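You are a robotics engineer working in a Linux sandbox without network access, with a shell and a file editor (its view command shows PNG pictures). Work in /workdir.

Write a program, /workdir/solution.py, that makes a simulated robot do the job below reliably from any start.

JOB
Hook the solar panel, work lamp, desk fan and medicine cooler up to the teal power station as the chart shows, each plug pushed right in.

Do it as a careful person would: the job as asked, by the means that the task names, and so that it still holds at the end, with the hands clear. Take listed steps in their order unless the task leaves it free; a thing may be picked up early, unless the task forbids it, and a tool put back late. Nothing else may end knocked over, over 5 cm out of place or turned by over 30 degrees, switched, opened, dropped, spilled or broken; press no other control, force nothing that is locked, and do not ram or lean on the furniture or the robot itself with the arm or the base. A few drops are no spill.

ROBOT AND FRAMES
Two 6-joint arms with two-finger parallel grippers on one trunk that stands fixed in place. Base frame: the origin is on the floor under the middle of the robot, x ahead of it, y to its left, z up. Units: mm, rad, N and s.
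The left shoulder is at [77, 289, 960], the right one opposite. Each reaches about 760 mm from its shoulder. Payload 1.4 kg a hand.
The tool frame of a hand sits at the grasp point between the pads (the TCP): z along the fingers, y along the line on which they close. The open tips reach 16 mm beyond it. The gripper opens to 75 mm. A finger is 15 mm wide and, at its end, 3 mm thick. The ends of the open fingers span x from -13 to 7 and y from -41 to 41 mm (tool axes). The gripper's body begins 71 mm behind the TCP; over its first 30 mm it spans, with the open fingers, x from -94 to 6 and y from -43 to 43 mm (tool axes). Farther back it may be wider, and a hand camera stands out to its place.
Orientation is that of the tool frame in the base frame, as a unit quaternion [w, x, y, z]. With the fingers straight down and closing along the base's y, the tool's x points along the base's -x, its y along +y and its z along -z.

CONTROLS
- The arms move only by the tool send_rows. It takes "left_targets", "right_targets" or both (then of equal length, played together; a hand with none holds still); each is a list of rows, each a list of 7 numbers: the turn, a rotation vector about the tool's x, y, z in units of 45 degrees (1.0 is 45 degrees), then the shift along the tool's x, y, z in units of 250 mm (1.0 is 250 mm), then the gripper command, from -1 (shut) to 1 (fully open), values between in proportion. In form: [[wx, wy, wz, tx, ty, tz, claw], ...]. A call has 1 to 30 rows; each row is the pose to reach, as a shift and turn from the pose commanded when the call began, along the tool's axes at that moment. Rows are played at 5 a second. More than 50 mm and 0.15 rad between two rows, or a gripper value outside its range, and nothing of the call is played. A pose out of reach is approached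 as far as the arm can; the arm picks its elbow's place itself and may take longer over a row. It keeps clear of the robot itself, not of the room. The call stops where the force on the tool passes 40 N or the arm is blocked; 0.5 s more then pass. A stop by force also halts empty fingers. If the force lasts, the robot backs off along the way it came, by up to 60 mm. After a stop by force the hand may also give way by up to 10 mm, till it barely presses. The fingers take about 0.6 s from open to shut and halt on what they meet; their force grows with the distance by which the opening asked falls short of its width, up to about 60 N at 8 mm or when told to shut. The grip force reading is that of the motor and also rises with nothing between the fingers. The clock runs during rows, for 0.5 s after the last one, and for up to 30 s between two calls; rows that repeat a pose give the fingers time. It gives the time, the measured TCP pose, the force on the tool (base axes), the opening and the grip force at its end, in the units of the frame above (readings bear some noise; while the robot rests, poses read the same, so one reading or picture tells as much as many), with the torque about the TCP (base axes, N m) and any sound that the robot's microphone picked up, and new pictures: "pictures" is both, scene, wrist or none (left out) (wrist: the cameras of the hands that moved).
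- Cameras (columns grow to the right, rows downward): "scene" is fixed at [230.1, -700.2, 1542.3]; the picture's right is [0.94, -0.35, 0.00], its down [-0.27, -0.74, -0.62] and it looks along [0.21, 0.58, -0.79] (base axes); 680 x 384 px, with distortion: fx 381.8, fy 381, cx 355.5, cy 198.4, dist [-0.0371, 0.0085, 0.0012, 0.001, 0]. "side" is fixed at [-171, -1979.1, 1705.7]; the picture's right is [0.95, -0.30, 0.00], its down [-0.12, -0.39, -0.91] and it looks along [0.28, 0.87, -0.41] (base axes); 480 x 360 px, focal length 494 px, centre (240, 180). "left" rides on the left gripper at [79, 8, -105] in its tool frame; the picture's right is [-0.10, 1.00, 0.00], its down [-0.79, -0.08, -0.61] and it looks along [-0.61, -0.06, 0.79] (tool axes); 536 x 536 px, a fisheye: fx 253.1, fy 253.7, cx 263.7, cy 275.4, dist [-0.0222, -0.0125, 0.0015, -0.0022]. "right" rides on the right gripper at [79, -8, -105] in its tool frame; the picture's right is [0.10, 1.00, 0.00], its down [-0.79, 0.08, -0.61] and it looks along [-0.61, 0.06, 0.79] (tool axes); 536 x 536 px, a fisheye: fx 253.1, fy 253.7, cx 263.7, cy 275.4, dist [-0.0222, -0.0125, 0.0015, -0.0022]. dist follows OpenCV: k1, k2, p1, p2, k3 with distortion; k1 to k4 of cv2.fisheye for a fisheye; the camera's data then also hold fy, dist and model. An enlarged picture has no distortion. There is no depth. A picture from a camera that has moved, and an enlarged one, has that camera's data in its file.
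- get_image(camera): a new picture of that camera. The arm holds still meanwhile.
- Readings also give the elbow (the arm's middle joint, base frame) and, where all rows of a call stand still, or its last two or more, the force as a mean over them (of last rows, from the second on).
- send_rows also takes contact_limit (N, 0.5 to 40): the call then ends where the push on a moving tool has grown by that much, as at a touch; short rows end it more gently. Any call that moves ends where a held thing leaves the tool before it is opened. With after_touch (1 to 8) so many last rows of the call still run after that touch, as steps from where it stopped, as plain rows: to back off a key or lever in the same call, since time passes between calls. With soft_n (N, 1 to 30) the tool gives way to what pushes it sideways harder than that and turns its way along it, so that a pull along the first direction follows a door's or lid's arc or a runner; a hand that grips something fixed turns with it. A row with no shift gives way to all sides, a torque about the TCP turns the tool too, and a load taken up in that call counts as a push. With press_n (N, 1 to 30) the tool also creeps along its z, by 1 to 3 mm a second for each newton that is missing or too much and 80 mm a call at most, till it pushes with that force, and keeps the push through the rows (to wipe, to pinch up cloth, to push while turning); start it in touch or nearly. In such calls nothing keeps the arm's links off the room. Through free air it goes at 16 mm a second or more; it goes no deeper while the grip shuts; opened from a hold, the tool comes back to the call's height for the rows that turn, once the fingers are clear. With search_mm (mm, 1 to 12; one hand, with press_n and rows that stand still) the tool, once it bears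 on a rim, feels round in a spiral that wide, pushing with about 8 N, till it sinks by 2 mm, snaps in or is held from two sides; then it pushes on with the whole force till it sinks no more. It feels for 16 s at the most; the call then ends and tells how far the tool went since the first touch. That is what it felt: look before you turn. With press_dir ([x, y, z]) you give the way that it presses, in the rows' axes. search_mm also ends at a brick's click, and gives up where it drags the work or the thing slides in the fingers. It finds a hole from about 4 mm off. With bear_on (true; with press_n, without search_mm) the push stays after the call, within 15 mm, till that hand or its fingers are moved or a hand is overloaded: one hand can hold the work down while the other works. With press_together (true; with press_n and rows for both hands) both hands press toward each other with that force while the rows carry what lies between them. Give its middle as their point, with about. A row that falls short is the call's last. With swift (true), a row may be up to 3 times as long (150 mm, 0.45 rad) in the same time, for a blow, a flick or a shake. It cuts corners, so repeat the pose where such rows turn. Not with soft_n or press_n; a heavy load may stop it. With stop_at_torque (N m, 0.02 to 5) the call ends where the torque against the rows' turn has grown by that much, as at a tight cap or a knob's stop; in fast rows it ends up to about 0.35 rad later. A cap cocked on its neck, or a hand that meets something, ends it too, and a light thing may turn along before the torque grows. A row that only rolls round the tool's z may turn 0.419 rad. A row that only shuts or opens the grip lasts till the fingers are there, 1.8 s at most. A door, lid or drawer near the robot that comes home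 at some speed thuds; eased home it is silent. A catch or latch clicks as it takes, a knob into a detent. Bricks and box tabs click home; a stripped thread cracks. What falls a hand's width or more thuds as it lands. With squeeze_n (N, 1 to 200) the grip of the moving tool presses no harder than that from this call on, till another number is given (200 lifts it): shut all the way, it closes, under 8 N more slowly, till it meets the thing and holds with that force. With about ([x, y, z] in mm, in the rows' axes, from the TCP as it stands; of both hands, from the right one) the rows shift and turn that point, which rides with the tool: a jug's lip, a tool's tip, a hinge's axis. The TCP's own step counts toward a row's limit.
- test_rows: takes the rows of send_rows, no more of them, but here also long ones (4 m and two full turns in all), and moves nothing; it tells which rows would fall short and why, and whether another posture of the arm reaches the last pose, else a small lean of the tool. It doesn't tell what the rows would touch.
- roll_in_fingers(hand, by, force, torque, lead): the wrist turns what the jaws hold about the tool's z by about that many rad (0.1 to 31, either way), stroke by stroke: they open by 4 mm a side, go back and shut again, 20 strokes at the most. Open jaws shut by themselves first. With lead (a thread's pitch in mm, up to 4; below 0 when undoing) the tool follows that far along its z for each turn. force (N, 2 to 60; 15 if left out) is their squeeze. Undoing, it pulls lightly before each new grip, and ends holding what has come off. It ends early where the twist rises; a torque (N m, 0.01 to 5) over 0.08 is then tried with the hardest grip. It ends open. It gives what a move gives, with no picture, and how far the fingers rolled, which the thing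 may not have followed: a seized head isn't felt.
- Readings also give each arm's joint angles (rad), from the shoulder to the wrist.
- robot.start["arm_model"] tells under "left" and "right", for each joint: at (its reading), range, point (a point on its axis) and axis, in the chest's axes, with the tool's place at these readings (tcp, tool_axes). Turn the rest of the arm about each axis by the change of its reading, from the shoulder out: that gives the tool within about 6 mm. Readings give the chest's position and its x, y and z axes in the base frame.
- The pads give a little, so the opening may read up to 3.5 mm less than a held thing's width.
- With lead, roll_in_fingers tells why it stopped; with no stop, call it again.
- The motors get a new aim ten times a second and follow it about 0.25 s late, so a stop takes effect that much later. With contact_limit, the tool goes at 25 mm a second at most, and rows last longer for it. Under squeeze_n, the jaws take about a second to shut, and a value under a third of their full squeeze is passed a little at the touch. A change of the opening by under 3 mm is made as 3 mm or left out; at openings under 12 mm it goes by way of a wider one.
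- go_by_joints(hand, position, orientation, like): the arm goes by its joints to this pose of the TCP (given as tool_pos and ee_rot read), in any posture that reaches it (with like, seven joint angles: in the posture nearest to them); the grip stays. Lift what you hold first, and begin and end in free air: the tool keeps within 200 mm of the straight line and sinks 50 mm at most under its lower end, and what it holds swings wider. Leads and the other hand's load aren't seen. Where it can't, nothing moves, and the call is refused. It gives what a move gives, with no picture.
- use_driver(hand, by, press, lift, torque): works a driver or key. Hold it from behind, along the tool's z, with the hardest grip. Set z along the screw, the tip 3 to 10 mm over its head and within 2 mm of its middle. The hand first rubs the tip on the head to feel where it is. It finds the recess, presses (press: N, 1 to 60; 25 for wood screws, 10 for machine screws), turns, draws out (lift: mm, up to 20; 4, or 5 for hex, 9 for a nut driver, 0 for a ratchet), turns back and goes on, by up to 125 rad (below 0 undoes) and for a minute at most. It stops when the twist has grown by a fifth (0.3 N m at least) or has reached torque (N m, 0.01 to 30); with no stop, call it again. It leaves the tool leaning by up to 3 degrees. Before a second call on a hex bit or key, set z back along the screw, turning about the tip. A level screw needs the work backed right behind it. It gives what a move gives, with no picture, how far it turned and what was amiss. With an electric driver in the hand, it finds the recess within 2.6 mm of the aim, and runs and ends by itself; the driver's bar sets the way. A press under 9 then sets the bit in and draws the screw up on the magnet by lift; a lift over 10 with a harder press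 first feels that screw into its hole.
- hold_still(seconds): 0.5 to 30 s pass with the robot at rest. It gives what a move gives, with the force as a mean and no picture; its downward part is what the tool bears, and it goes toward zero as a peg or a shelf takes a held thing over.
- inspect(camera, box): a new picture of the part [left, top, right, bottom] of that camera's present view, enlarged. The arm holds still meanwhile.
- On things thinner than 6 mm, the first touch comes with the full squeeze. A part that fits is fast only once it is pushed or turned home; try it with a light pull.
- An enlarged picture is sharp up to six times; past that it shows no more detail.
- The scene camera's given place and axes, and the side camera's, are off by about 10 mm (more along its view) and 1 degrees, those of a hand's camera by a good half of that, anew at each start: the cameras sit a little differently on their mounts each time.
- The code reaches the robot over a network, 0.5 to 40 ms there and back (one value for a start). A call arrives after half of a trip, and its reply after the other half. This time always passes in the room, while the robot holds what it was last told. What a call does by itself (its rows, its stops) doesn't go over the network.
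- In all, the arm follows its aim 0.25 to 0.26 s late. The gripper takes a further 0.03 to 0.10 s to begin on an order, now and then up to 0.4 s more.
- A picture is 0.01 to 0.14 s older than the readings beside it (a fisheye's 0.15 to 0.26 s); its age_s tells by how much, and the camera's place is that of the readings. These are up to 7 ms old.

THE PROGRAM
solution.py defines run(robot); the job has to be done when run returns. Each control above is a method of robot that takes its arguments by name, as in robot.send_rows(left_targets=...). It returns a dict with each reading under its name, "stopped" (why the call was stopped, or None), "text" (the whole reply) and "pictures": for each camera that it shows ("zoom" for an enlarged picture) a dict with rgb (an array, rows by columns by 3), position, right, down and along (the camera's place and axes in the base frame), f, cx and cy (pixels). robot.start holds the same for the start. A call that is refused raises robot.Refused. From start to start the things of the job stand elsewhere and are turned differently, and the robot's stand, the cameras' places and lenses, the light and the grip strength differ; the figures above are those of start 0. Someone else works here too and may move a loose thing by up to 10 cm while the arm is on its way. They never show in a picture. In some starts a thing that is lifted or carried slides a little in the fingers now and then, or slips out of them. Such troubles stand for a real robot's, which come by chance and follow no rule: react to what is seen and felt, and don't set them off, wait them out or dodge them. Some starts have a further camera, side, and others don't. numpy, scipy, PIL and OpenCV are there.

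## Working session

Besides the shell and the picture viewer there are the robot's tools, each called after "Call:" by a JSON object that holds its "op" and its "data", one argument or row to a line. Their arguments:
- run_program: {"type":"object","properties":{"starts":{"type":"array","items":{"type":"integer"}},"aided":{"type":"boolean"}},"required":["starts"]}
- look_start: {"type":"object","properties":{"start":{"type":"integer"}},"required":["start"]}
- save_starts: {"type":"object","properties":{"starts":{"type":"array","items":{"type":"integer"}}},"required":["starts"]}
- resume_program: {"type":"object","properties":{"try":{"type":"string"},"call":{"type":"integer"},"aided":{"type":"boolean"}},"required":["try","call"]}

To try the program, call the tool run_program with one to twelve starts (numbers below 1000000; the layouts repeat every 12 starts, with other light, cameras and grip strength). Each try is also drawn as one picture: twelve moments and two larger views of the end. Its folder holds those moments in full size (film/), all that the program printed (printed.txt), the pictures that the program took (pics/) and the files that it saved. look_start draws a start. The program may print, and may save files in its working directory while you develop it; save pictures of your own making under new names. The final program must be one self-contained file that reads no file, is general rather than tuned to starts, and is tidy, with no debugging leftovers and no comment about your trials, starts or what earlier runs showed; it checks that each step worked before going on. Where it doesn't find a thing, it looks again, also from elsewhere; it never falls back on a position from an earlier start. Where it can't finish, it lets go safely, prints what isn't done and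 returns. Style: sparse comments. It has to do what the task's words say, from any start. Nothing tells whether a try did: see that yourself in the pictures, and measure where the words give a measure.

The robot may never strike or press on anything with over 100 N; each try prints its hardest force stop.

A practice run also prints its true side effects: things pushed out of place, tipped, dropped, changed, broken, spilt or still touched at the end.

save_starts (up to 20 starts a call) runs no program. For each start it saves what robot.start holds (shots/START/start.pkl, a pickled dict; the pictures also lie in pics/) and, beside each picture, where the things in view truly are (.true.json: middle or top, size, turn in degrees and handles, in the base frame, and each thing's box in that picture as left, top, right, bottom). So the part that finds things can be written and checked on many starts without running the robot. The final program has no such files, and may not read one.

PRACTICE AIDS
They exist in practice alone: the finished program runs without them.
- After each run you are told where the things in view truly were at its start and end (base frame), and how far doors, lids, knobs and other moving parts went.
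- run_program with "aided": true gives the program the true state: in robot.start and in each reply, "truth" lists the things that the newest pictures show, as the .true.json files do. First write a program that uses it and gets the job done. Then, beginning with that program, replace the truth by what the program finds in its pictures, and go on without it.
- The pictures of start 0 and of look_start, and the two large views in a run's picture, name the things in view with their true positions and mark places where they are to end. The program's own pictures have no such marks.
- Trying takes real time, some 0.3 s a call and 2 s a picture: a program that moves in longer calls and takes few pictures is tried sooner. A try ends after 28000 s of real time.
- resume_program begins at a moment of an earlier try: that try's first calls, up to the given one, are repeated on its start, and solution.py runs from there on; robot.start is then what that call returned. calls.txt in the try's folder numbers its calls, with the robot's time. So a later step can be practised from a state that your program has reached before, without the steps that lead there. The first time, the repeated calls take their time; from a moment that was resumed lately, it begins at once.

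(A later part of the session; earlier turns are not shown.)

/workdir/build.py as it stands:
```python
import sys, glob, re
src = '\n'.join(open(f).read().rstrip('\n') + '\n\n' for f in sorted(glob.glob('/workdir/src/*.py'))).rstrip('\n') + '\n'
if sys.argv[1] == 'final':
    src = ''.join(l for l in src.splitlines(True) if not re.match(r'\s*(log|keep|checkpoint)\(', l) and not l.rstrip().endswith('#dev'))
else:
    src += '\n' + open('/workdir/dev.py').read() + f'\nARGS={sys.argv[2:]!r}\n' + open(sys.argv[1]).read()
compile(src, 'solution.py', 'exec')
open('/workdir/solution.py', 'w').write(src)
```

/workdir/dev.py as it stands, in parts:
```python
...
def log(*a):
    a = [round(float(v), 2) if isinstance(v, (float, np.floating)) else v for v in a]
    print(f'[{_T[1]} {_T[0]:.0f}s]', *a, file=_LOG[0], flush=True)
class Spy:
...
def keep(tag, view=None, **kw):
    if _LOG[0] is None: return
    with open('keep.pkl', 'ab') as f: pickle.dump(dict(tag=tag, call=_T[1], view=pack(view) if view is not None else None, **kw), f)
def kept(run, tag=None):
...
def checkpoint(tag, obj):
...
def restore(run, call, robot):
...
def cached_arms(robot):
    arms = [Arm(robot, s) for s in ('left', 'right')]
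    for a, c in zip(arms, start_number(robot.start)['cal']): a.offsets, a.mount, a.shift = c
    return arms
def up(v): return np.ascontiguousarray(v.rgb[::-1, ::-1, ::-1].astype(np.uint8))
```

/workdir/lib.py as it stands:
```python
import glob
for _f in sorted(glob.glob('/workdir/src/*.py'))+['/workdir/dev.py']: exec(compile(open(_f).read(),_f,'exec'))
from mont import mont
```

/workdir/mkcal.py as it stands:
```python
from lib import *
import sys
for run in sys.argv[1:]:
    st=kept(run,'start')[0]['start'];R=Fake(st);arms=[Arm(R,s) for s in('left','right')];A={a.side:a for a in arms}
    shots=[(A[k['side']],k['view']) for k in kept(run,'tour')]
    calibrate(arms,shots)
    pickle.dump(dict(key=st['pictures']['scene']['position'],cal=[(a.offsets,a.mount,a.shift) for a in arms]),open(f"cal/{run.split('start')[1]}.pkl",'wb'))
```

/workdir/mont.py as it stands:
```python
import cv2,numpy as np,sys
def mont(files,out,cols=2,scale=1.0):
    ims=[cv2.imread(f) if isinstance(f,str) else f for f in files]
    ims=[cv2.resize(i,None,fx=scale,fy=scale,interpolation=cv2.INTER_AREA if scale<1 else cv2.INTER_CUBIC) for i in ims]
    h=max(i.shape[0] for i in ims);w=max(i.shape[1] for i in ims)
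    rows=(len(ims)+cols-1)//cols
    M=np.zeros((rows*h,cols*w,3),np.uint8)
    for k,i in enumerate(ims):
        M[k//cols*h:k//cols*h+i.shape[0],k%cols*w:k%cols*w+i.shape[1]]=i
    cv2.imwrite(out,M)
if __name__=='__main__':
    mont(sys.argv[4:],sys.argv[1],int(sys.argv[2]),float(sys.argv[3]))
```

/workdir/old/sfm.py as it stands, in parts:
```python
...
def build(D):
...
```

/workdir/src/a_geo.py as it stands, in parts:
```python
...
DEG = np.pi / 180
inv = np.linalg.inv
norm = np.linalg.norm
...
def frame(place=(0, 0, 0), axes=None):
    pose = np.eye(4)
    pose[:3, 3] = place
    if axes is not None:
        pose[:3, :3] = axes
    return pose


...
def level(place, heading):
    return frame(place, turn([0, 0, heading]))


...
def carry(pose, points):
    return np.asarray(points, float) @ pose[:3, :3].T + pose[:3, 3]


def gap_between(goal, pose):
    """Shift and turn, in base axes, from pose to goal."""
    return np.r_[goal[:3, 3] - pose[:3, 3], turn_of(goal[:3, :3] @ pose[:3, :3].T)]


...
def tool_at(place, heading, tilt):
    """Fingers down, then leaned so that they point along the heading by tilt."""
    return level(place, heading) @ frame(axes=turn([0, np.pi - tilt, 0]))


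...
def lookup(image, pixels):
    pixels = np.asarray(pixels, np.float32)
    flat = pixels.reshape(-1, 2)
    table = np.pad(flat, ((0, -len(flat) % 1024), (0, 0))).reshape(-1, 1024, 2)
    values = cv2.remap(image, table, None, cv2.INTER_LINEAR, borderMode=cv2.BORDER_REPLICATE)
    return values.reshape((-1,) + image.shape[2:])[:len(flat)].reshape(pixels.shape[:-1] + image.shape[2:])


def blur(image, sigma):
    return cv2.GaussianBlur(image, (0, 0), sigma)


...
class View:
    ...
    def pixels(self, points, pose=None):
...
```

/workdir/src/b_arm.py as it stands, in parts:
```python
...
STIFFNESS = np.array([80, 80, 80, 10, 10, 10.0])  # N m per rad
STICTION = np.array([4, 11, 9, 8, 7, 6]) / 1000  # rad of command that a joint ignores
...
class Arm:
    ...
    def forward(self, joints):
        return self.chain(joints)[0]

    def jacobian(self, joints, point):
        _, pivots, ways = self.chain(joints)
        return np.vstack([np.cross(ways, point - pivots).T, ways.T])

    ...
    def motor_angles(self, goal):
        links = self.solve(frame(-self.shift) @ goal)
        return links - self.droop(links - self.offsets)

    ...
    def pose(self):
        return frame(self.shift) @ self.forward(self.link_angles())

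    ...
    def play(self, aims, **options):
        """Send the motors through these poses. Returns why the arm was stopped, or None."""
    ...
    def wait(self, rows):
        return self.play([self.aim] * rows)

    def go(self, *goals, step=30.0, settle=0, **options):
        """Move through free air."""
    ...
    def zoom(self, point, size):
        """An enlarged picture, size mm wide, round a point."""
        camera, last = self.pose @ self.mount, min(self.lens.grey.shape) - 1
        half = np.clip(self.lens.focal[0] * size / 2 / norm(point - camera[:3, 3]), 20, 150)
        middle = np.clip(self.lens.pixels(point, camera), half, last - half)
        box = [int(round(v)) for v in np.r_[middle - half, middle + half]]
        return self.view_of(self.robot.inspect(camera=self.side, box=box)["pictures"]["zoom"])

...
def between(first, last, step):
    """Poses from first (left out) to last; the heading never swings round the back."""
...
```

View /workdir/v/a.png

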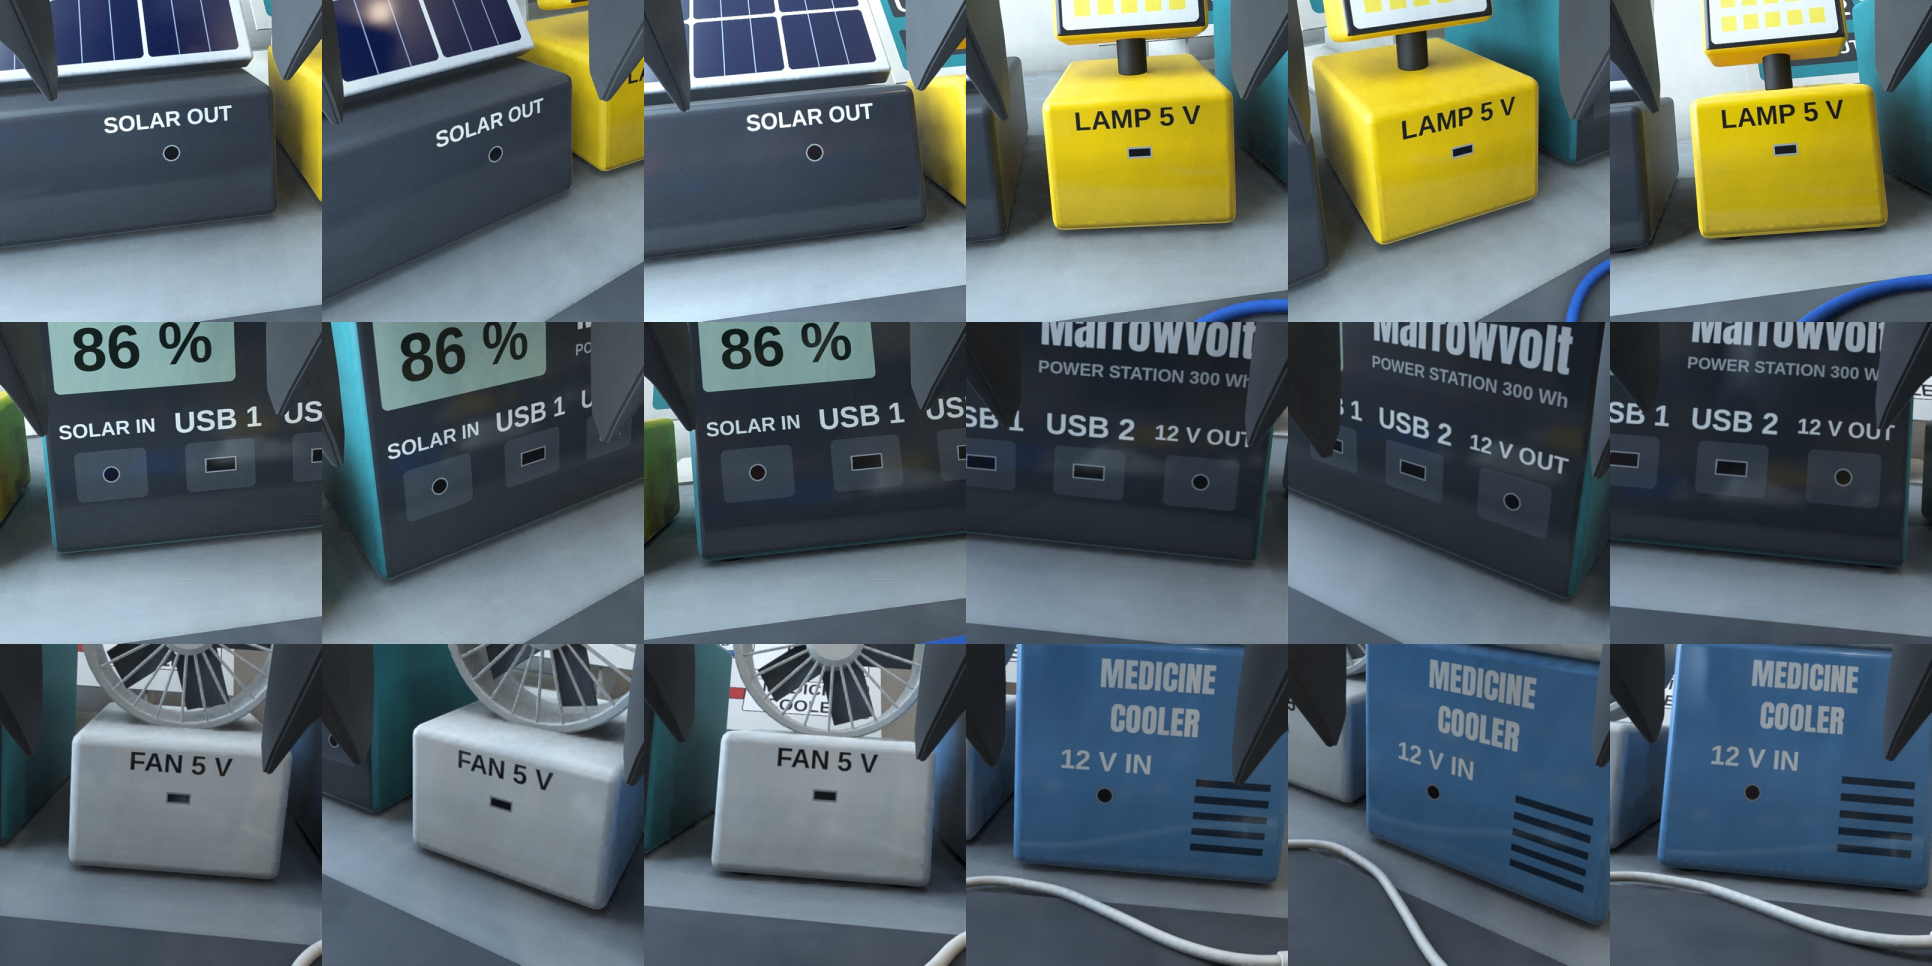

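View /workdir/v/b.png

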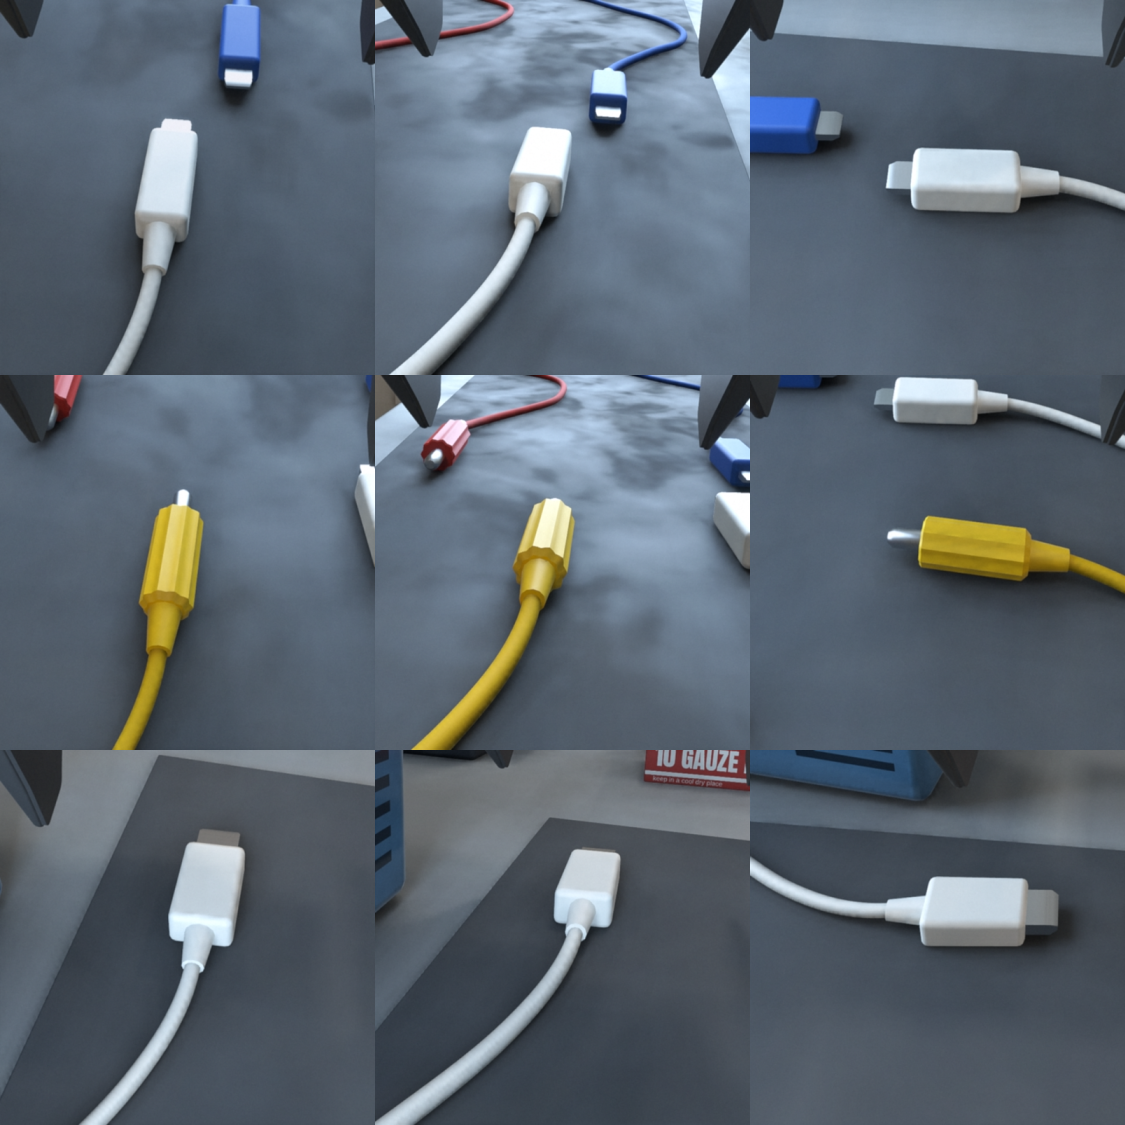

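```bash
cd /workdir && cat > t2.py <<'E'
from lib import *
from scipy.optimize import minimize
ks=kept('006_start0','sock')
out=[]
for g in range(6):
    vs=[k['view'] for k in ks[3*g:3*g+3]];p=ks[3*g]['p']
    def fac(v,x,yaw,res=0.5,w=40,lo=-15,hi=25,rgb=False):
        zz,yy=np.mgrid[hi:lo:-res,w:-w:-res]
        P=carry(level([x,p[1],780],yaw),np.dstack([0*yy,yy,zz]))
        return lookup(v.rgb if rgb else v.grey,v.pixels(P))
    def cost(q):
        F=[fac(v,q[0],q[1]*DEG) for v in vs];F=[blur(f,1.5)-blur(f,6) for f in F];F=[f/norm(f) for f in F]
        return -(F[0]*F[1]).sum()-(F[2]*F[1]).sum()
    q=min(([x,y] for x in np.arange(p[0]-25,p[0]+25,2) for y in(-8,-4,0,4)),key=cost)
    r=minimize(cost,q,method='Nelder-Mead',options=dict(initial_simplex=np.array(q)+np.array([[0,0],[1,0],[0,2]])));q=r.x
    s=''
    for v in vs:
        f=fac(v,q[0],q[1]*DEG,0.1);m=(blur(f,2)<0.62*cv2.medianBlur(f.astype(np.uint8),121)).astype(np.uint8)
        n,lab,st,ce=cv2.connectedComponentsWithStats(m)
        for i in range(1,n):
            if st[i,4]>1500 and ce[i,1]>180: s+=f' (y{p[1]+40-ce[i,0]*.1:.1f} z{805-ce[i,1]*.1:.1f} {st[i,2]*.1:.1f}x{st[i,3]*.1:.1f})'
    print(g,q,round(r.fun,2),s)
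    out.append(fac(vs[2],q[0],q[1]*DEG,0.2,60,-45,35,True)[...,::-1].astype(np.uint8))
mont(out,'v/a.png',3,1)
E
python3 t2.py
```

```text
0 [539.55   0.27] -1.76  (y263.9 z775.5 6.0x5.9) (y263.2 z775.6 5.9x5.8) (y263.6 z775.4 5.9x5.8)
1 [539.6   -8.15] -1.47  (y149.8 z775.9 9.7x3.6) (y148.8 z776.6 9.5x3.6) (y149.0 z776.2 9.7x3.5)
2 [544.5   -0.62] -1.59  (y40.4 z777.4 6.3x6.1) (y-9.3 z776.7 12.9x5.1) (y39.6 z778.3 6.2x6.1) (y-11.3 z778.2 13.0x5.2) (y40.0 z777.9 6.2x6.0) (y-10.8 z778.0 13.0x5.3)
3 [540.53  -1.09] -1.82  (y-108.7 z777.9 6.0x5.9) (y-58.7 z777.2 12.7x4.7) (y-108.2 z778.2 6.0x5.8) (y-57.9 z778.1 12.7x5.0) (y-108.7 z777.8 5.9x5.7) (y-58.5 z777.7 12.8x5.1)
4 [529.08   0.06] -1.8  (y-222.5 z777.5 10.1x4.2) (y-222.5 z777.1 10.3x4.3) (y-222.9 z777.5 10.1x4.2)
5 [512.44  -0.28] -1.82  (y-385.4 z779.9 9.1x3.3) (y-340.8 z778.1 6.4x6.4) (y-385.4 z772.3 9.0x3.1) (y-385.8 z786.9 8.4x3.2) (y-385.8 z779.3 8.4x3.3) (y-340.9 z777.2 6.5x6.3) (y-385.9 z771.6 8.3x2.9) (y-385.7 z786.8 8.5x3.0) (y-385.7 z779.2 8.4x3.2) (y-341.3 z777.6 6.4x6.2) (y-385.7 z771.6 8.4x3.0)
```

View /workdir/v/a.png

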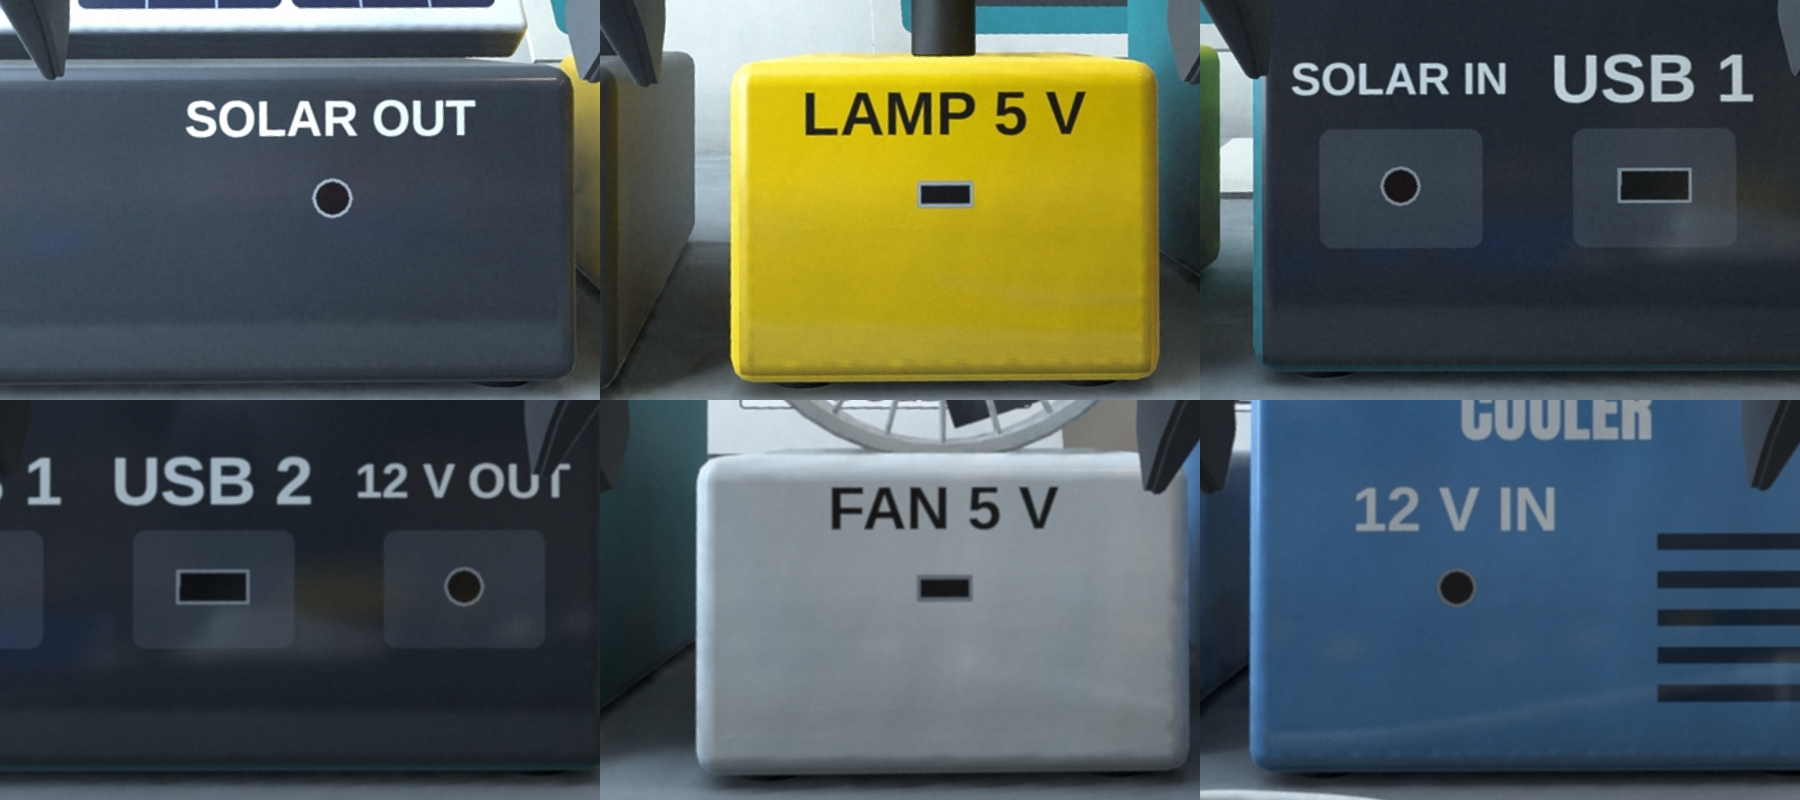

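```bash
cd /workdir
cat > t2.py <<'E'
from lib import *
ks=kept('006_start0','plug')
out=[]
for g,(c,h) in enumerate((((432,-52),94),((373,-68),87),((457,-428),-86))):
    v=ks[3*g+2]['view']
    yy,xx=np.mgrid[20:-20:-.1,-35:35:.1]
    T=level([*c,748 if g==1 else 747.5],h*DEG)
    im=np.ascontiguousarray(lookup(v.rgb,v.pixels(carry(T,np.dstack([xx,yy,0*xx]))))[...,::-1].astype(np.uint8))
    for i in range(0,700,50):
        for j in range(0,400,50): cv2.circle(im,(i,j),3 if (i,j)==(350,200) else 1,(0,0,255),-1)
    out.append(im);print(carry(inv(T),v.pose[:3,3]))
mont(out,'v/a.png',3,0.9)
E
python3 t2.py
```

```text
[ -0.39 101.13 140.98]
[-12.01 101.35 140.28]
[  18.18 -106.78  149.77]
```

View /workdir/v/a.png

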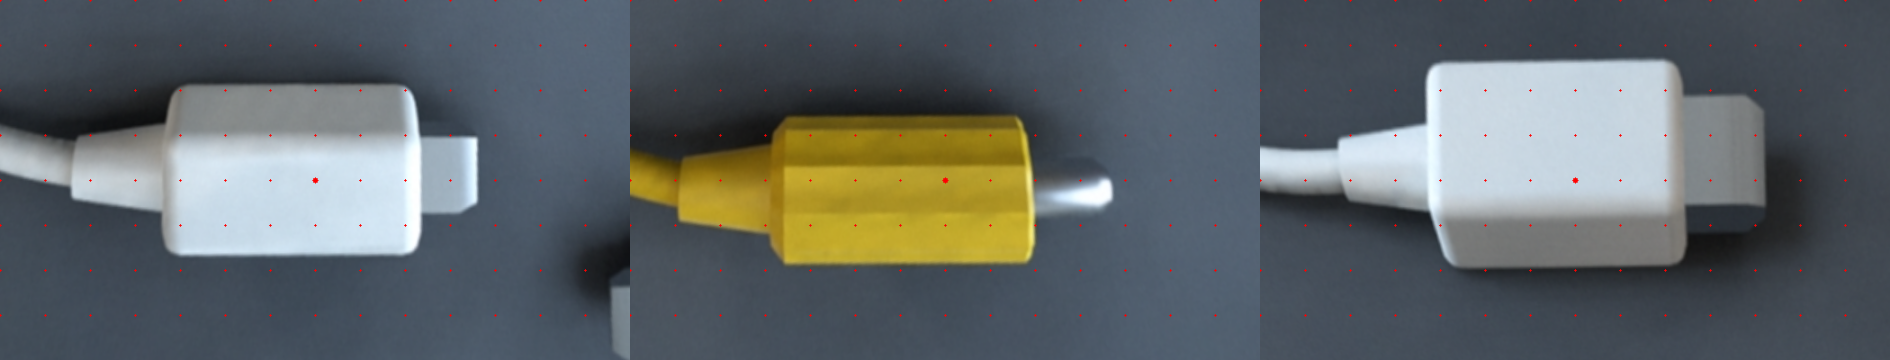

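```bash
cd /workdir && cat > ex.py <<'E'
def dither(a,goal,rows=16,amp=2.0):
    q=a.motor_angles(goal)
    return a.play([a.forward(q+STICTION*amp*(1-k/rows)*(1 if k//2%2 else -1)) for k in range(rows)]+[a.forward(q)]*2)
def show(a,tag,goal=None):
    e=gap_between(a.pose,goal) if goal is not None else np.zeros(6);c=gap_between(a.aim,a.forward(a.joints))
    log(tag,'pos',a.pose[:3,3],'off',e[:3],e[3:]/DEG,'cmd',c[:3],c[3:]/DEG,'F',a.force,'T',a.reply[a.side+'_torque'],'gap',a.gap,a.reply[a.side+'_grip_force'])
def grab(a,c,h,W=None,tilt=42):
    T=level([*c,742],h*DEG);g=tool_at(carry(T,[-10,0,15.5]),h*DEG,tilt*DEG)
    a.opening=32;a.go(frame([0,0,90])@g,frame([0,0,20])@g);dither(a,frame([0,0,20])@g);show(a,'above',g)
    a.go(frame([0,0,-6])@g,step=4,settle=2);show(a,'down',g)
    if W:keep('w',W.zoom(g[:3,3],90))
    a.opening=0;a.wait(6);show(a,'shut',g)
    if W:keep('w',W.zoom(g[:3,3],90))
    a.go(frame([0,0,60])@g,step=10,settle=2);show(a,'up',g);keep('own',a.zoom(a.pose[:3,3],70),pose=a.pose,gap=a.gap)
    if W:keep('w',W.zoom(a.pose[:3,3],90))
E
cat ex.py > e2.py; cat >> e2.py <<'E'
def run(robot):
    robot=Spy(robot);L,R=arms=cached_arms(robot)
    L.go(tool_at((400,230,900),0,20*DEG))
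    R.go(tool_at((370,-120,900),60*DEG,35*DEG))
    L.go(tool_at((450,90,830),-90*DEG,40*DEG),settle=3)
    grab(R,(373.8,-72.7),87,L)
    S=level([540.3,-108.5,778],-1*DEG)
    g=tool_at(carry(S,[-24-9.5-12,0,9]),-1*DEG,42*DEG)
    R.go(frame([-60,0,30])@g,frame([-30,0,0])@g,settle=3);keep('own',R.zoom(S[:3,3],110),pose=R.pose,gap=R.gap)
    R.go(g,step=8);dither(R,g);show(R,'front',g)
    L.go(tool_at((465,0,800),-85*DEG,50*DEG),settle=4)
    keep('own',R.zoom(S[:3,3],110),pose=R.pose,gap=R.gap);keep('w',L.zoom(S[:3,3]-[25,0,0],100));keep('w',L.zoom(S[:3,3]-[25,0,-40],260))
    checkpoint('front',arms)
E
python3 build.py e2.py
cat > sh.py <<'E'
from lib import *
import sys
run=sys.argv[1];tags=sys.argv[2].split(',');cols=int(sys.argv[3]);sc=float(sys.argv[4])
ks=[k for k in kept(run) if k['tag'] in tags and k['view'] is not None]
if len(sys.argv)>5: ks=[k for k in ks if int(sys.argv[5])<=k['call']<=int(sys.argv[6])]
ims=[]
for k in ks:
    im=up(k['view']);cv2.putText(im,f"{k['tag']} {k['call']}",(5,25),0,0.9,(255,0,255),2);ims.append(im)
mont(ims,'v/a.png',cols,sc)
E
```

```text
(no output)
```

Call:
{"op": "run_program", "data": {
  "starts": [0],
  "aided": true
}}

```text
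start 0: the program ran to its end; ended at 34 s after 20 calls; force stops 0; side effects: pw yellow lead a is still touched; picture: runs/007_start0/film.png
truly, at the start (base frame, mm): yellow lead middle [366.0, -251.0, 744.0]; yellow round plug middle [376.0, -63.0, 748.0], turned -3.0 degrees; yellow round plug middle [356.0, -440.0, 748.0], turned 177.0 degrees; white lead middle [448.0, -234.0, 744.0]; white slim plug middle [435.0, -47.0, 747.0], turned 4.0 degrees; white wide plug middle [460.0, -423.0, 747.0], turned -176.0 degrees; blue lead middle [433.0, 201.0, 744.0]; blue wide plug middle [418.0, 389.0, 747.0], turned 5.0 degrees; blue slim plug middle [448.0, 14.0, 747.0], turned -176.0 degrees; red lead middle [332.0, 199.0, 744.0]; red round plug middle [331.0, 388.0, 748.0], turned 0.0 degrees; red round plug middle [332.0, 10.0, 748.0], turned -180.0 degrees; work lamp middle [596.0, 151.0, 814.0], turned -98.0 degrees; teal power station middle [611.0, -28.0, 819.0], turned -91.0 degrees; solar panel middle [631.0, 302.0, 883.0], turned -90.0 degrees; desk fan middle [586.0, -214.0, 827.0], turned -89.0 degrees
truly, at the end (base frame, mm): yellow lead middle [400.0, -225.0, 750.0]; yellow round plug middle [507.0, -101.0, 778.0], turned -91.0 degrees; yellow round plug middle [358.0, -423.0, 749.0], turned -175.0 degrees; white lead middle [448.0, -234.0, 744.0]; white slim plug middle [435.0, -47.0, 747.0], turned 4.0 degrees; white wide plug middle [460.0, -423.0, 747.0], turned -176.0 degrees; blue lead middle [433.0, 201.0, 744.0]; blue wide plug middle [418.0, 389.0, 747.0], turned 5.0 degrees; blue slim plug middle [448.0, 14.0, 747.0], turned -176.0 degrees; red lead middle [332.0, 199.0, 744.0]; red round plug middle [331.0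, 388.0, 748.0], turned 0.0 degrees; red round plug middle [332.0, 10.0, 748.0], turned -180.0 degrees; teal power station middle [611.0, -28.0, 819.0], turned -91.0 degrees; desk fan middle [586.0, -214.0, 827.0], turned -89.0 degrees; work lamp middle [596.0, 151.0, 814.0], turned -98.0 degrees; medicine cooler middle [600.0, -353.0, 804.0], turned -90.0 degrees
```

```bash
cd /workdir && cat runs/007_start0/log.txt | cut -c1-250; python3 sh.py 007_start0 w,own 4 0.8
```

```text
[5 15s] above pos [371.64 -82.09 776.61] off [-1.63  0.6  19.11] [-0.25  0.14  0.13] cmd [0.99 0.2  0.88] [ 0.25 -0.13  0.03] F [-0.4 -0.9  0.3] T [-0.02, -0.03, 0.01] gap 32.2 0.0
[6 17s] down pos [374.45 -80.75 757.35] off [ 1.17  1.94 -0.15] [-0.09 -0.2   0.11] cmd [-1.8  -1.1  -5.93] [0.09 0.21 0.04] F [-0.46 -1.53  4.06] T [-0.06, 0.1, 0.03] gap 32.3 0.2
[8 19s] shut pos [372.51 -79.89 757.28] off [-0.76  2.8  -0.22] [0.66 0.07 0.26] cmd [ 0.12 -2.   -5.81] [-0.67 -0.05 -0.12] F [-0.24 -0.32  1.57] T [0.0, 0.05, 0.0] gap 12.0 60.4
[10 22s] up pos [368.48 -82.93 811.12] off [-4.8  -0.24 53.62] [-0.07  0.81  0.15] cmd [4.41 0.63 6.45] [ 0.06 -0.81 -0.07] F [-0.2  -0.27 -1.42] T [0.03, 0.0, -0.02] gap 12.0 60.2
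[16 32s] front pos [ 493.15 -107.4   785.47] off [-1.66  0.31 -1.53] [-0.23  0.32  0.03] cmd [1.09 0.81 1.51] [ 0.22 -0.32  0.12] F [ 1.3  0.5 -0.2] T [0.02, 0.01, 0.02] gap 12.0 59.9
[20 34s] CHECKPOINT front
```

View /workdir/v/a.png

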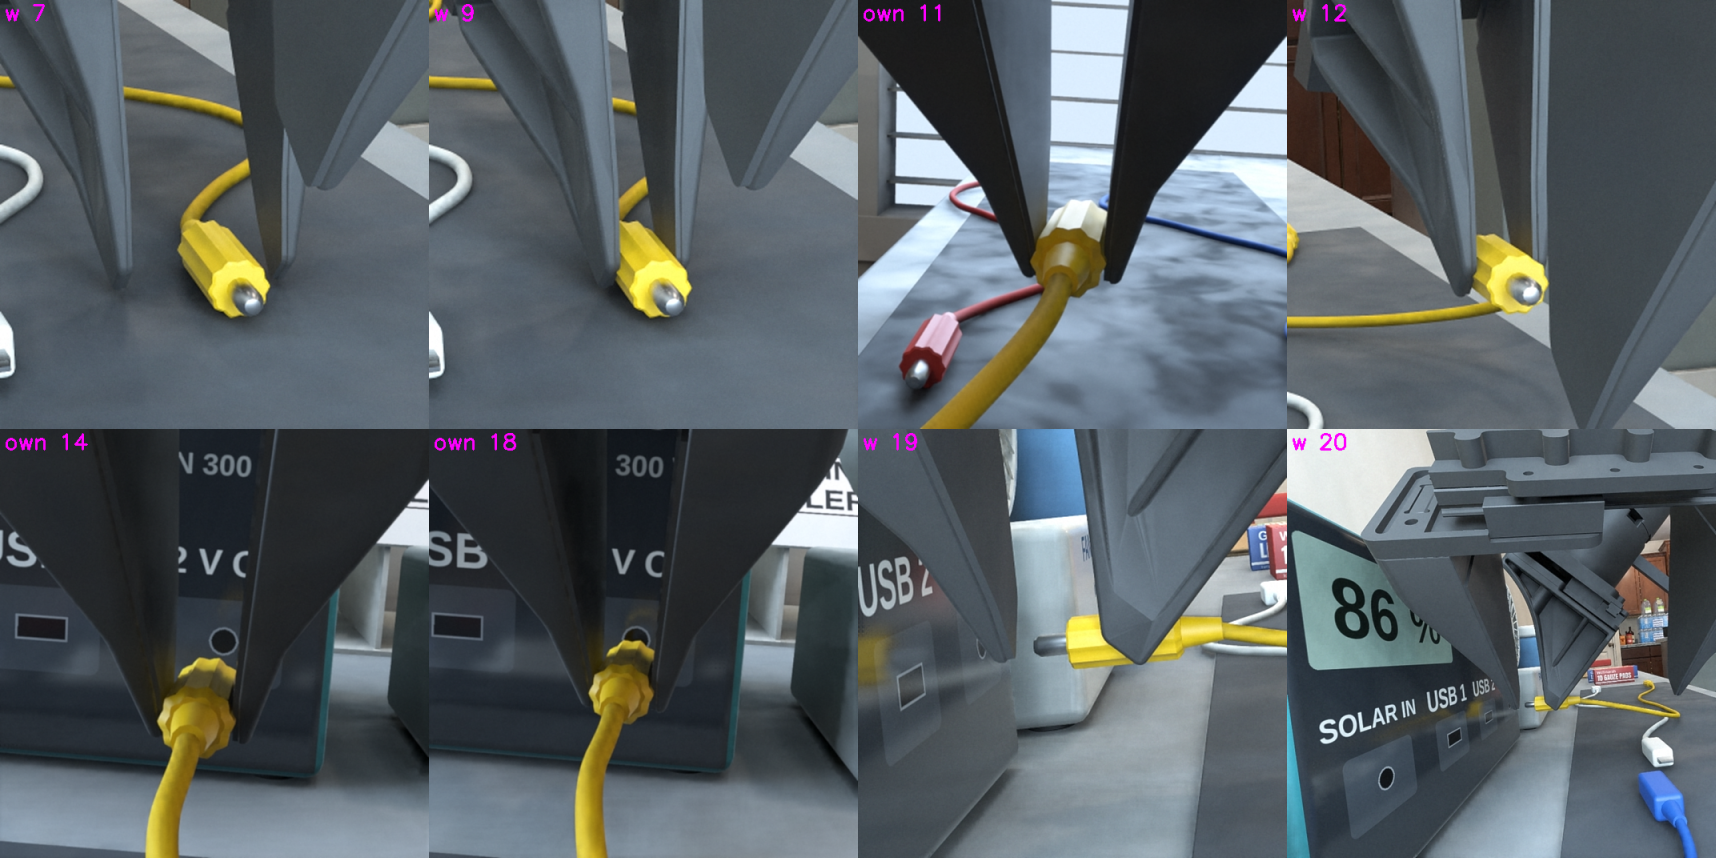

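```bash
cd /workdir && cat >> ex.py <<'E'
def pushed(a,goal,tip,F):
    q=a.motor_angles(goal);J=a.jacobian(q+a.offsets,carry(goal,tip)-a.shift)[:3]/1000
    return a.forward(q+J.T@F/STIFFNESS)
def tip_of(f,u,tilt=42): return carry(inv(tool_at((0,0,0),0,tilt*DEG)),[f,0,u])
E
cat ex.py > e3.py; cat >> e3.py <<'E'
def run(robot):
    robot=Spy(robot);L,R=arms=restore('007_start0',20,robot)
    S=level([540.3,-108.5,778],-1*DEG);tip=tip_of(33.5,-9)
    L.go(tool_at((480,0,800),-88*DEG,50*DEG),settle=1)
    G=lambda d:tool_at(carry(S,[-33.5+d,0,9]),-1*DEG,42*DEG)
    def st(t): show(R,f'{t} tip {carry(inv(S)@R.pose,tip)}',G(0))
    R.go(G(-4),step=4);dither(R,G(-4));st('near');keep('w',L.zoom(S[:3,3]-[20,0,0],70))
    checkpoint('near',arms)
    for F in(1,2,3,4,5,6,7,8,10,12,14):
        s=R.play(between(R.aim,pushed(R,G(0),tip,S[:3,0]*F),4));st(f'F={F}')
        if F%2==0 or s:keep('w',L.zoom(S[:3,3]-[20,0,0],70))
        if s:break
    keep('own',R.zoom(S[:3,3],110),pose=R.pose,gap=R.gap)
E
python3 build.py e3.py
```

```text
(no output)
```

Call:
{"op": "resume_program", "data": {
  "try": "007_start0",
  "call": 20,
  "aided": true
}}

```text
start 0: the program ran to its end; ended at 52 s after 23 calls; force stops 0; side effects: pw yellow lead a is still touched; picture: runs/008_start0/film.png
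truly, at the start (base frame, mm): yellow lead middle [366.0, -251.0, 744.0]; yellow round plug middle [376.0, -63.0, 748.0], turned -3.0 degrees; yellow round plug middle [356.0, -440.0, 748.0], turned 177.0 degrees; white lead middle [448.0, -234.0, 744.0]; white slim plug middle [435.0, -47.0, 747.0], turned 4.0 degrees; white wide plug middle [460.0, -423.0, 747.0], turned -176.0 degrees; blue lead middle [433.0, 201.0, 744.0]; blue wide plug middle [418.0, 389.0, 747.0], turned 5.0 degrees; blue slim plug middle [448.0, 14.0, 747.0], turned -176.0 degrees; red lead middle [332.0, 199.0, 744.0]; red round plug middle [331.0, 388.0, 748.0], turned 0.0 degrees; red round plug middle [332.0, 10.0, 748.0], turned -180.0 degrees; work lamp middle [596.0, 151.0, 814.0], turned -98.0 degrees; teal power station middle [611.0, -28.0, 819.0], turned -91.0 degrees; solar panel middle [631.0, 302.0, 883.0], turned -90.0 degrees; desk fan middle [586.0, -214.0, 827.0], turned -89.0 degrees
truly, at the end (base frame, mm): yellow lead middle [406.0, -225.0, 752.0]; yellow round plug middle [520.0, -99.0, 783.0], turned -91.0 degrees; yellow round plug middle [358.0, -423.0, 749.0], turned -175.0 degrees; white lead middle [448.0, -234.0, 744.0]; white slim plug middle [435.0, -47.0, 747.0], turned 4.0 degrees; white wide plug middle [460.0, -423.0, 747.0], turned -176.0 degrees; blue lead middle [433.0, 201.0, 744.0]; blue wide plug middle [418.0, 389.0, 747.0], turned 5.0 degrees; blue slim plug middle [448.0, 14.0, 747.0], turned -176.0 degrees; red lead middle [332.0, 199.0, 744.0]; red round plug middle [331.0, 388.0, 748.0], turned 0.0 degrees; red round plug middle [332.0, 10.0, 748.0], turned -180.0 degrees; teal power station middle [611.0, -28.0, 819.0], turned -91.0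 degrees; desk fan middle [586.0, -214.0, 827.0], turned -89.0 degrees; work lamp middle [596.0, 151.0, 814.0], turned -98.0 degrees; medicine cooler middle [600.0, -353.0, 804.0], turned -90.0 degrees
```

```bash
cd /workdir && r=$(ls runs | tail -1); echo $r; cat runs/$r/log.txt | cut -c1-250; python3 sh.py $r w,own 4 0.6
```

```text
008_start0
[23 40s] near tip [-5.    0.63 -1.08] pos [ 501.84 -107.33  785.98] off [-4.97  0.59 -1.02] [-0.12  0.11  0.25] cmd [0.39 0.62 0.99] [ 0.11 -0.11 -0.1 ] F [ 0.8  0.1 -0.2] T [0.01, -0.04, -0.05] gap 12.0 60.3
[24 40s] CHECKPOINT near
[25 41s] F=1 tip [-0.1   1.45  2.97] pos [ 506.64 -106.5   789.65] off [-0.16  1.41  2.65] [ 0.18 -0.55  0.02] cmd [5.68 0.38 2.03] [ 0.26 -0.85 -0.25] F [-2.2 -1.7  0.5] T [-0.01, -0.03, 0.01] gap 12.0 60.1
[26 42s] F=2 tip [0.33 1.21 3.27] pos [ 507.06 -106.76  789.9 ] off [0.25 1.16 2.9 ] [ 0.16 -0.64  0.05] cmd [11.27  1.2   6.61] [ 0.74 -2.19 -0.67] F [-2.3  0.5  0.8] T [0.02, 0.01, 0.0] gap 12.0 60.3
[28 43s] F=3 tip [0.77 0.91 3.68] pos [ 507.49 -107.04  790.3 ] off [0.69 0.87 3.3 ] [ 0.13 -0.66  0.  ] cmd [16.75  1.97 11.18] [ 1.22 -3.59 -1.02] F [-4.2 -0.8 -0.2] T [-0.01, -0.01, 0.0] gap 12.0 60.2
[29 44s] F=4 tip [1.12 0.75 4.  ] pos [ 507.83 -107.19  790.59] off [1.02 0.72 3.59] [ 0.16 -0.7  -0.02] cmd [22.24  2.52 15.98] [ 1.65 -4.96 -1.4 ] F [-2.6  0.1 -1.6] T [-0.05, 0.08, 0.0] gap 12.0 59.3
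[31 45s] F=5 tip [1.27 0.63 4.02] pos [ 507.98 -107.32  790.6 ] off [1.17 0.59 3.6 ] [ 0.11 -0.72 -0.  ] cmd [27.81  2.97 21.19] [ 2.15 -6.36 -1.82] F [-6.3 -1.1  0. ] T [-0.02, 0.01, -0.07] gap 12.0 59.9
[32 46s] F=6 tip [1.62 0.49 4.01] pos [ 508.31 -107.43  790.54] off [1.51 0.48 3.54] [ 0.08 -0.81 -0.05] cmd [33.11  3.32 26.6 ] [ 2.63 -7.68 -2.18] F [-6.7  0.1 -0.2] T [-0.02, 0.05, 0.0] gap 12.0 59.6
[34 47s] F=7 tip [2.01 0.51 4.24] pos [ 508.69 -107.4   790.75] off [1.89 0.51 3.75] [ 0.1  -0.85 -0.09] cmd [38.26  3.45 31.86] [ 3.06 -9.05 -2.57] F [-7.5  0.  -0.6] T [-0.01, 0.09, 0.02] gap 12.0 59.7
[35 48s] F=8 tip [2.2  0.45 4.45] pos [ 508.88 -107.46  790.94] off [2.07 0.45 3.94] [ 0.13 -0.87 -0.11] cmd [43.5   3.58 37.26] [  3.49 -10.43  -2.99] F [-8.7 -0.3 -0.5] T [-0.01, 0.08, 0.01] gap 12.0 60.0
[37 49s] F=10 tip [2.68 0.28 4.79] pos [ 509.34 -107.62  791.21] off [2.54 0.29 4.21] [ 0.1  -0.99 -0.13] cmd [53.57  3.64 48.49] [  4.45 -13.13  -3.83] F [-10.3  -1.   -0.2] T [0.02, 0.12, 0.02] gap 12.0 59.5
[39 50s] F=12 tip [3.2  0.04 5.16] pos [ 509.85 -107.87  791.54] off [3.04 0.05 4.54] [ 0.09 -1.06 -0.13] cmd [63.15  3.46 60.1 ] [  5.4  -15.86  -4.73] F [-10.6  -0.7  -0.4] T [0.02, 0.14, 0.01] gap 12.0 60.0
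[41 52s] F=14 tip [ 3.76 -0.17  5.48] pos [ 510.39 -108.03  791.81] off [ 3.59 -0.12  4.81] [ 0.19 -1.16 -0.25] cmd [72.22  2.85 72.18] [  6.22 -18.55  -5.54] F [-13.4  -0.4  -0.4] T [0.0, 0.16, 0.04] gap 12.0 60.2
```

View /workdir/v/a.png

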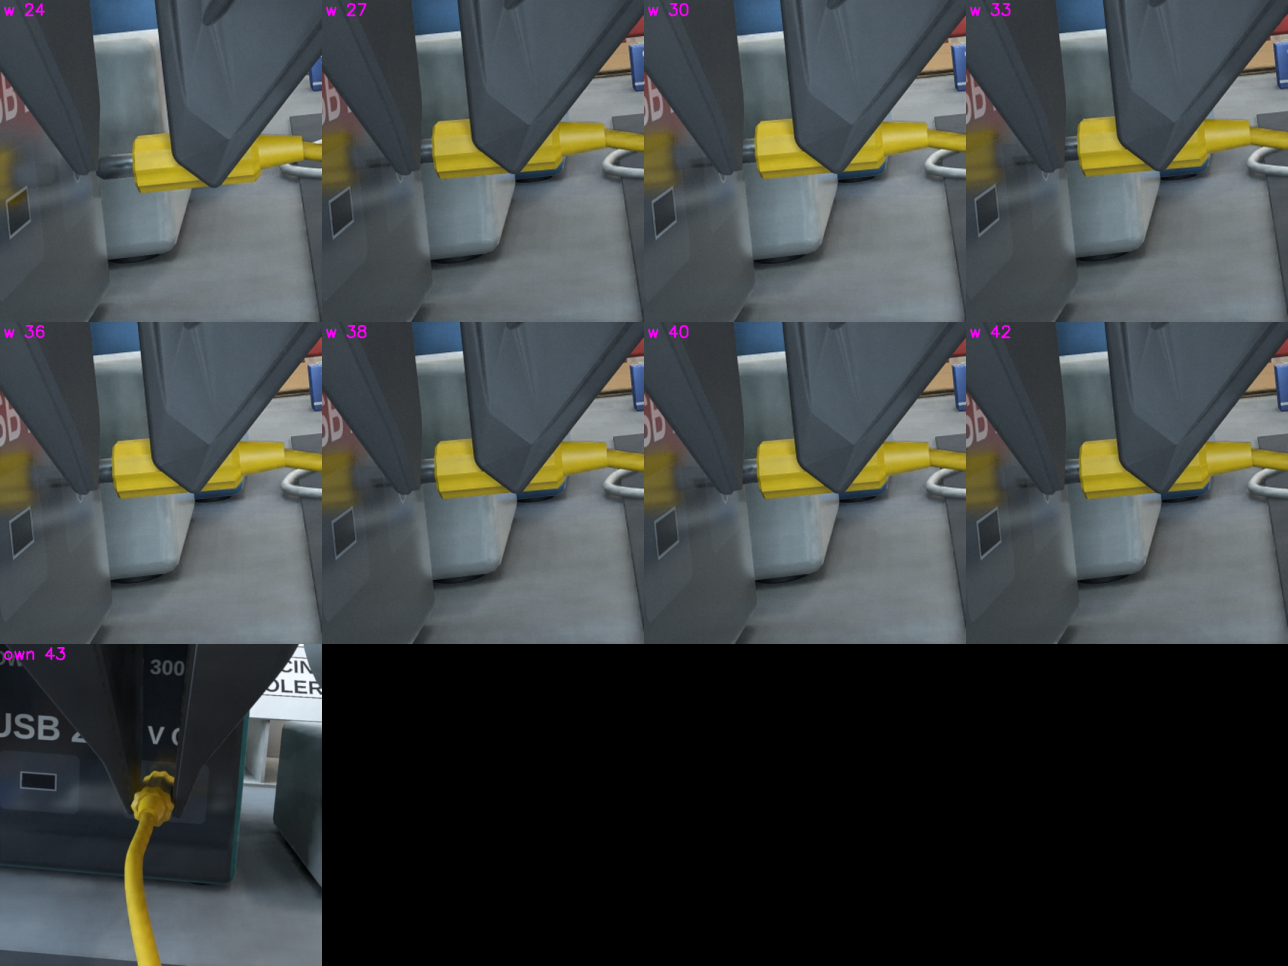

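```bash
cd /workdir
cat ex.py > e3.py; cat >> e3.py <<'E'
def run(robot):
    robot=Spy(robot);L,R=arms=restore('008_start0',24,robot)
    S=level([540.3,-108.5,778],-1*DEG);tip=tip_of(33.5,-9)
    G=lambda d:tool_at(carry(S,[-33.5+d,0,9]),-1*DEG,42*DEG)
    at=lambda:carry(inv(S)@R.pose,tip)
    def st(t): show(R,f'{t} tip {at()}',G(0))
    def push(d,F,n=3): 
        R.play(between(R.aim,pushed(R,G(d),tip,S[:3,:3]@F),6));st(f'd={d:.1f} F={F}')
    push(0,[1,0,0]);push(0,[3,0,0])
    for fz in(-1,-2,-3,-4,-5):
        push(0,[3,0,fz])
        if at()[0]>2.5 or at()[2]<-2:break
    keep('w',L.zoom(S[:3,3]-[20,0,0],70))
    for F in(4,6,8,10,12,14,16,18,20,22,14,7,0):
        push(np.clip(at()[0]-.27*F,0,9.5),[F,0,0])
        if F in(8,16,22,0):keep('w',L.zoom(S[:3,3]-[20,0,0],70))
    R.opening=30;R.wait(4);keep('w',L.zoom(S[:3,3]-[20,0,0],70))
    R.go(frame([-20,0,40])@G(0),step=8,settle=3);keep('w',L.zoom(S[:3,3]-[20,0,0],70))
    keep('own',R.zoom(S[:3,3],110),pose=R.pose,gap=R.gap)
E
python3 build.py e3.py
```

```text
(no output)
```

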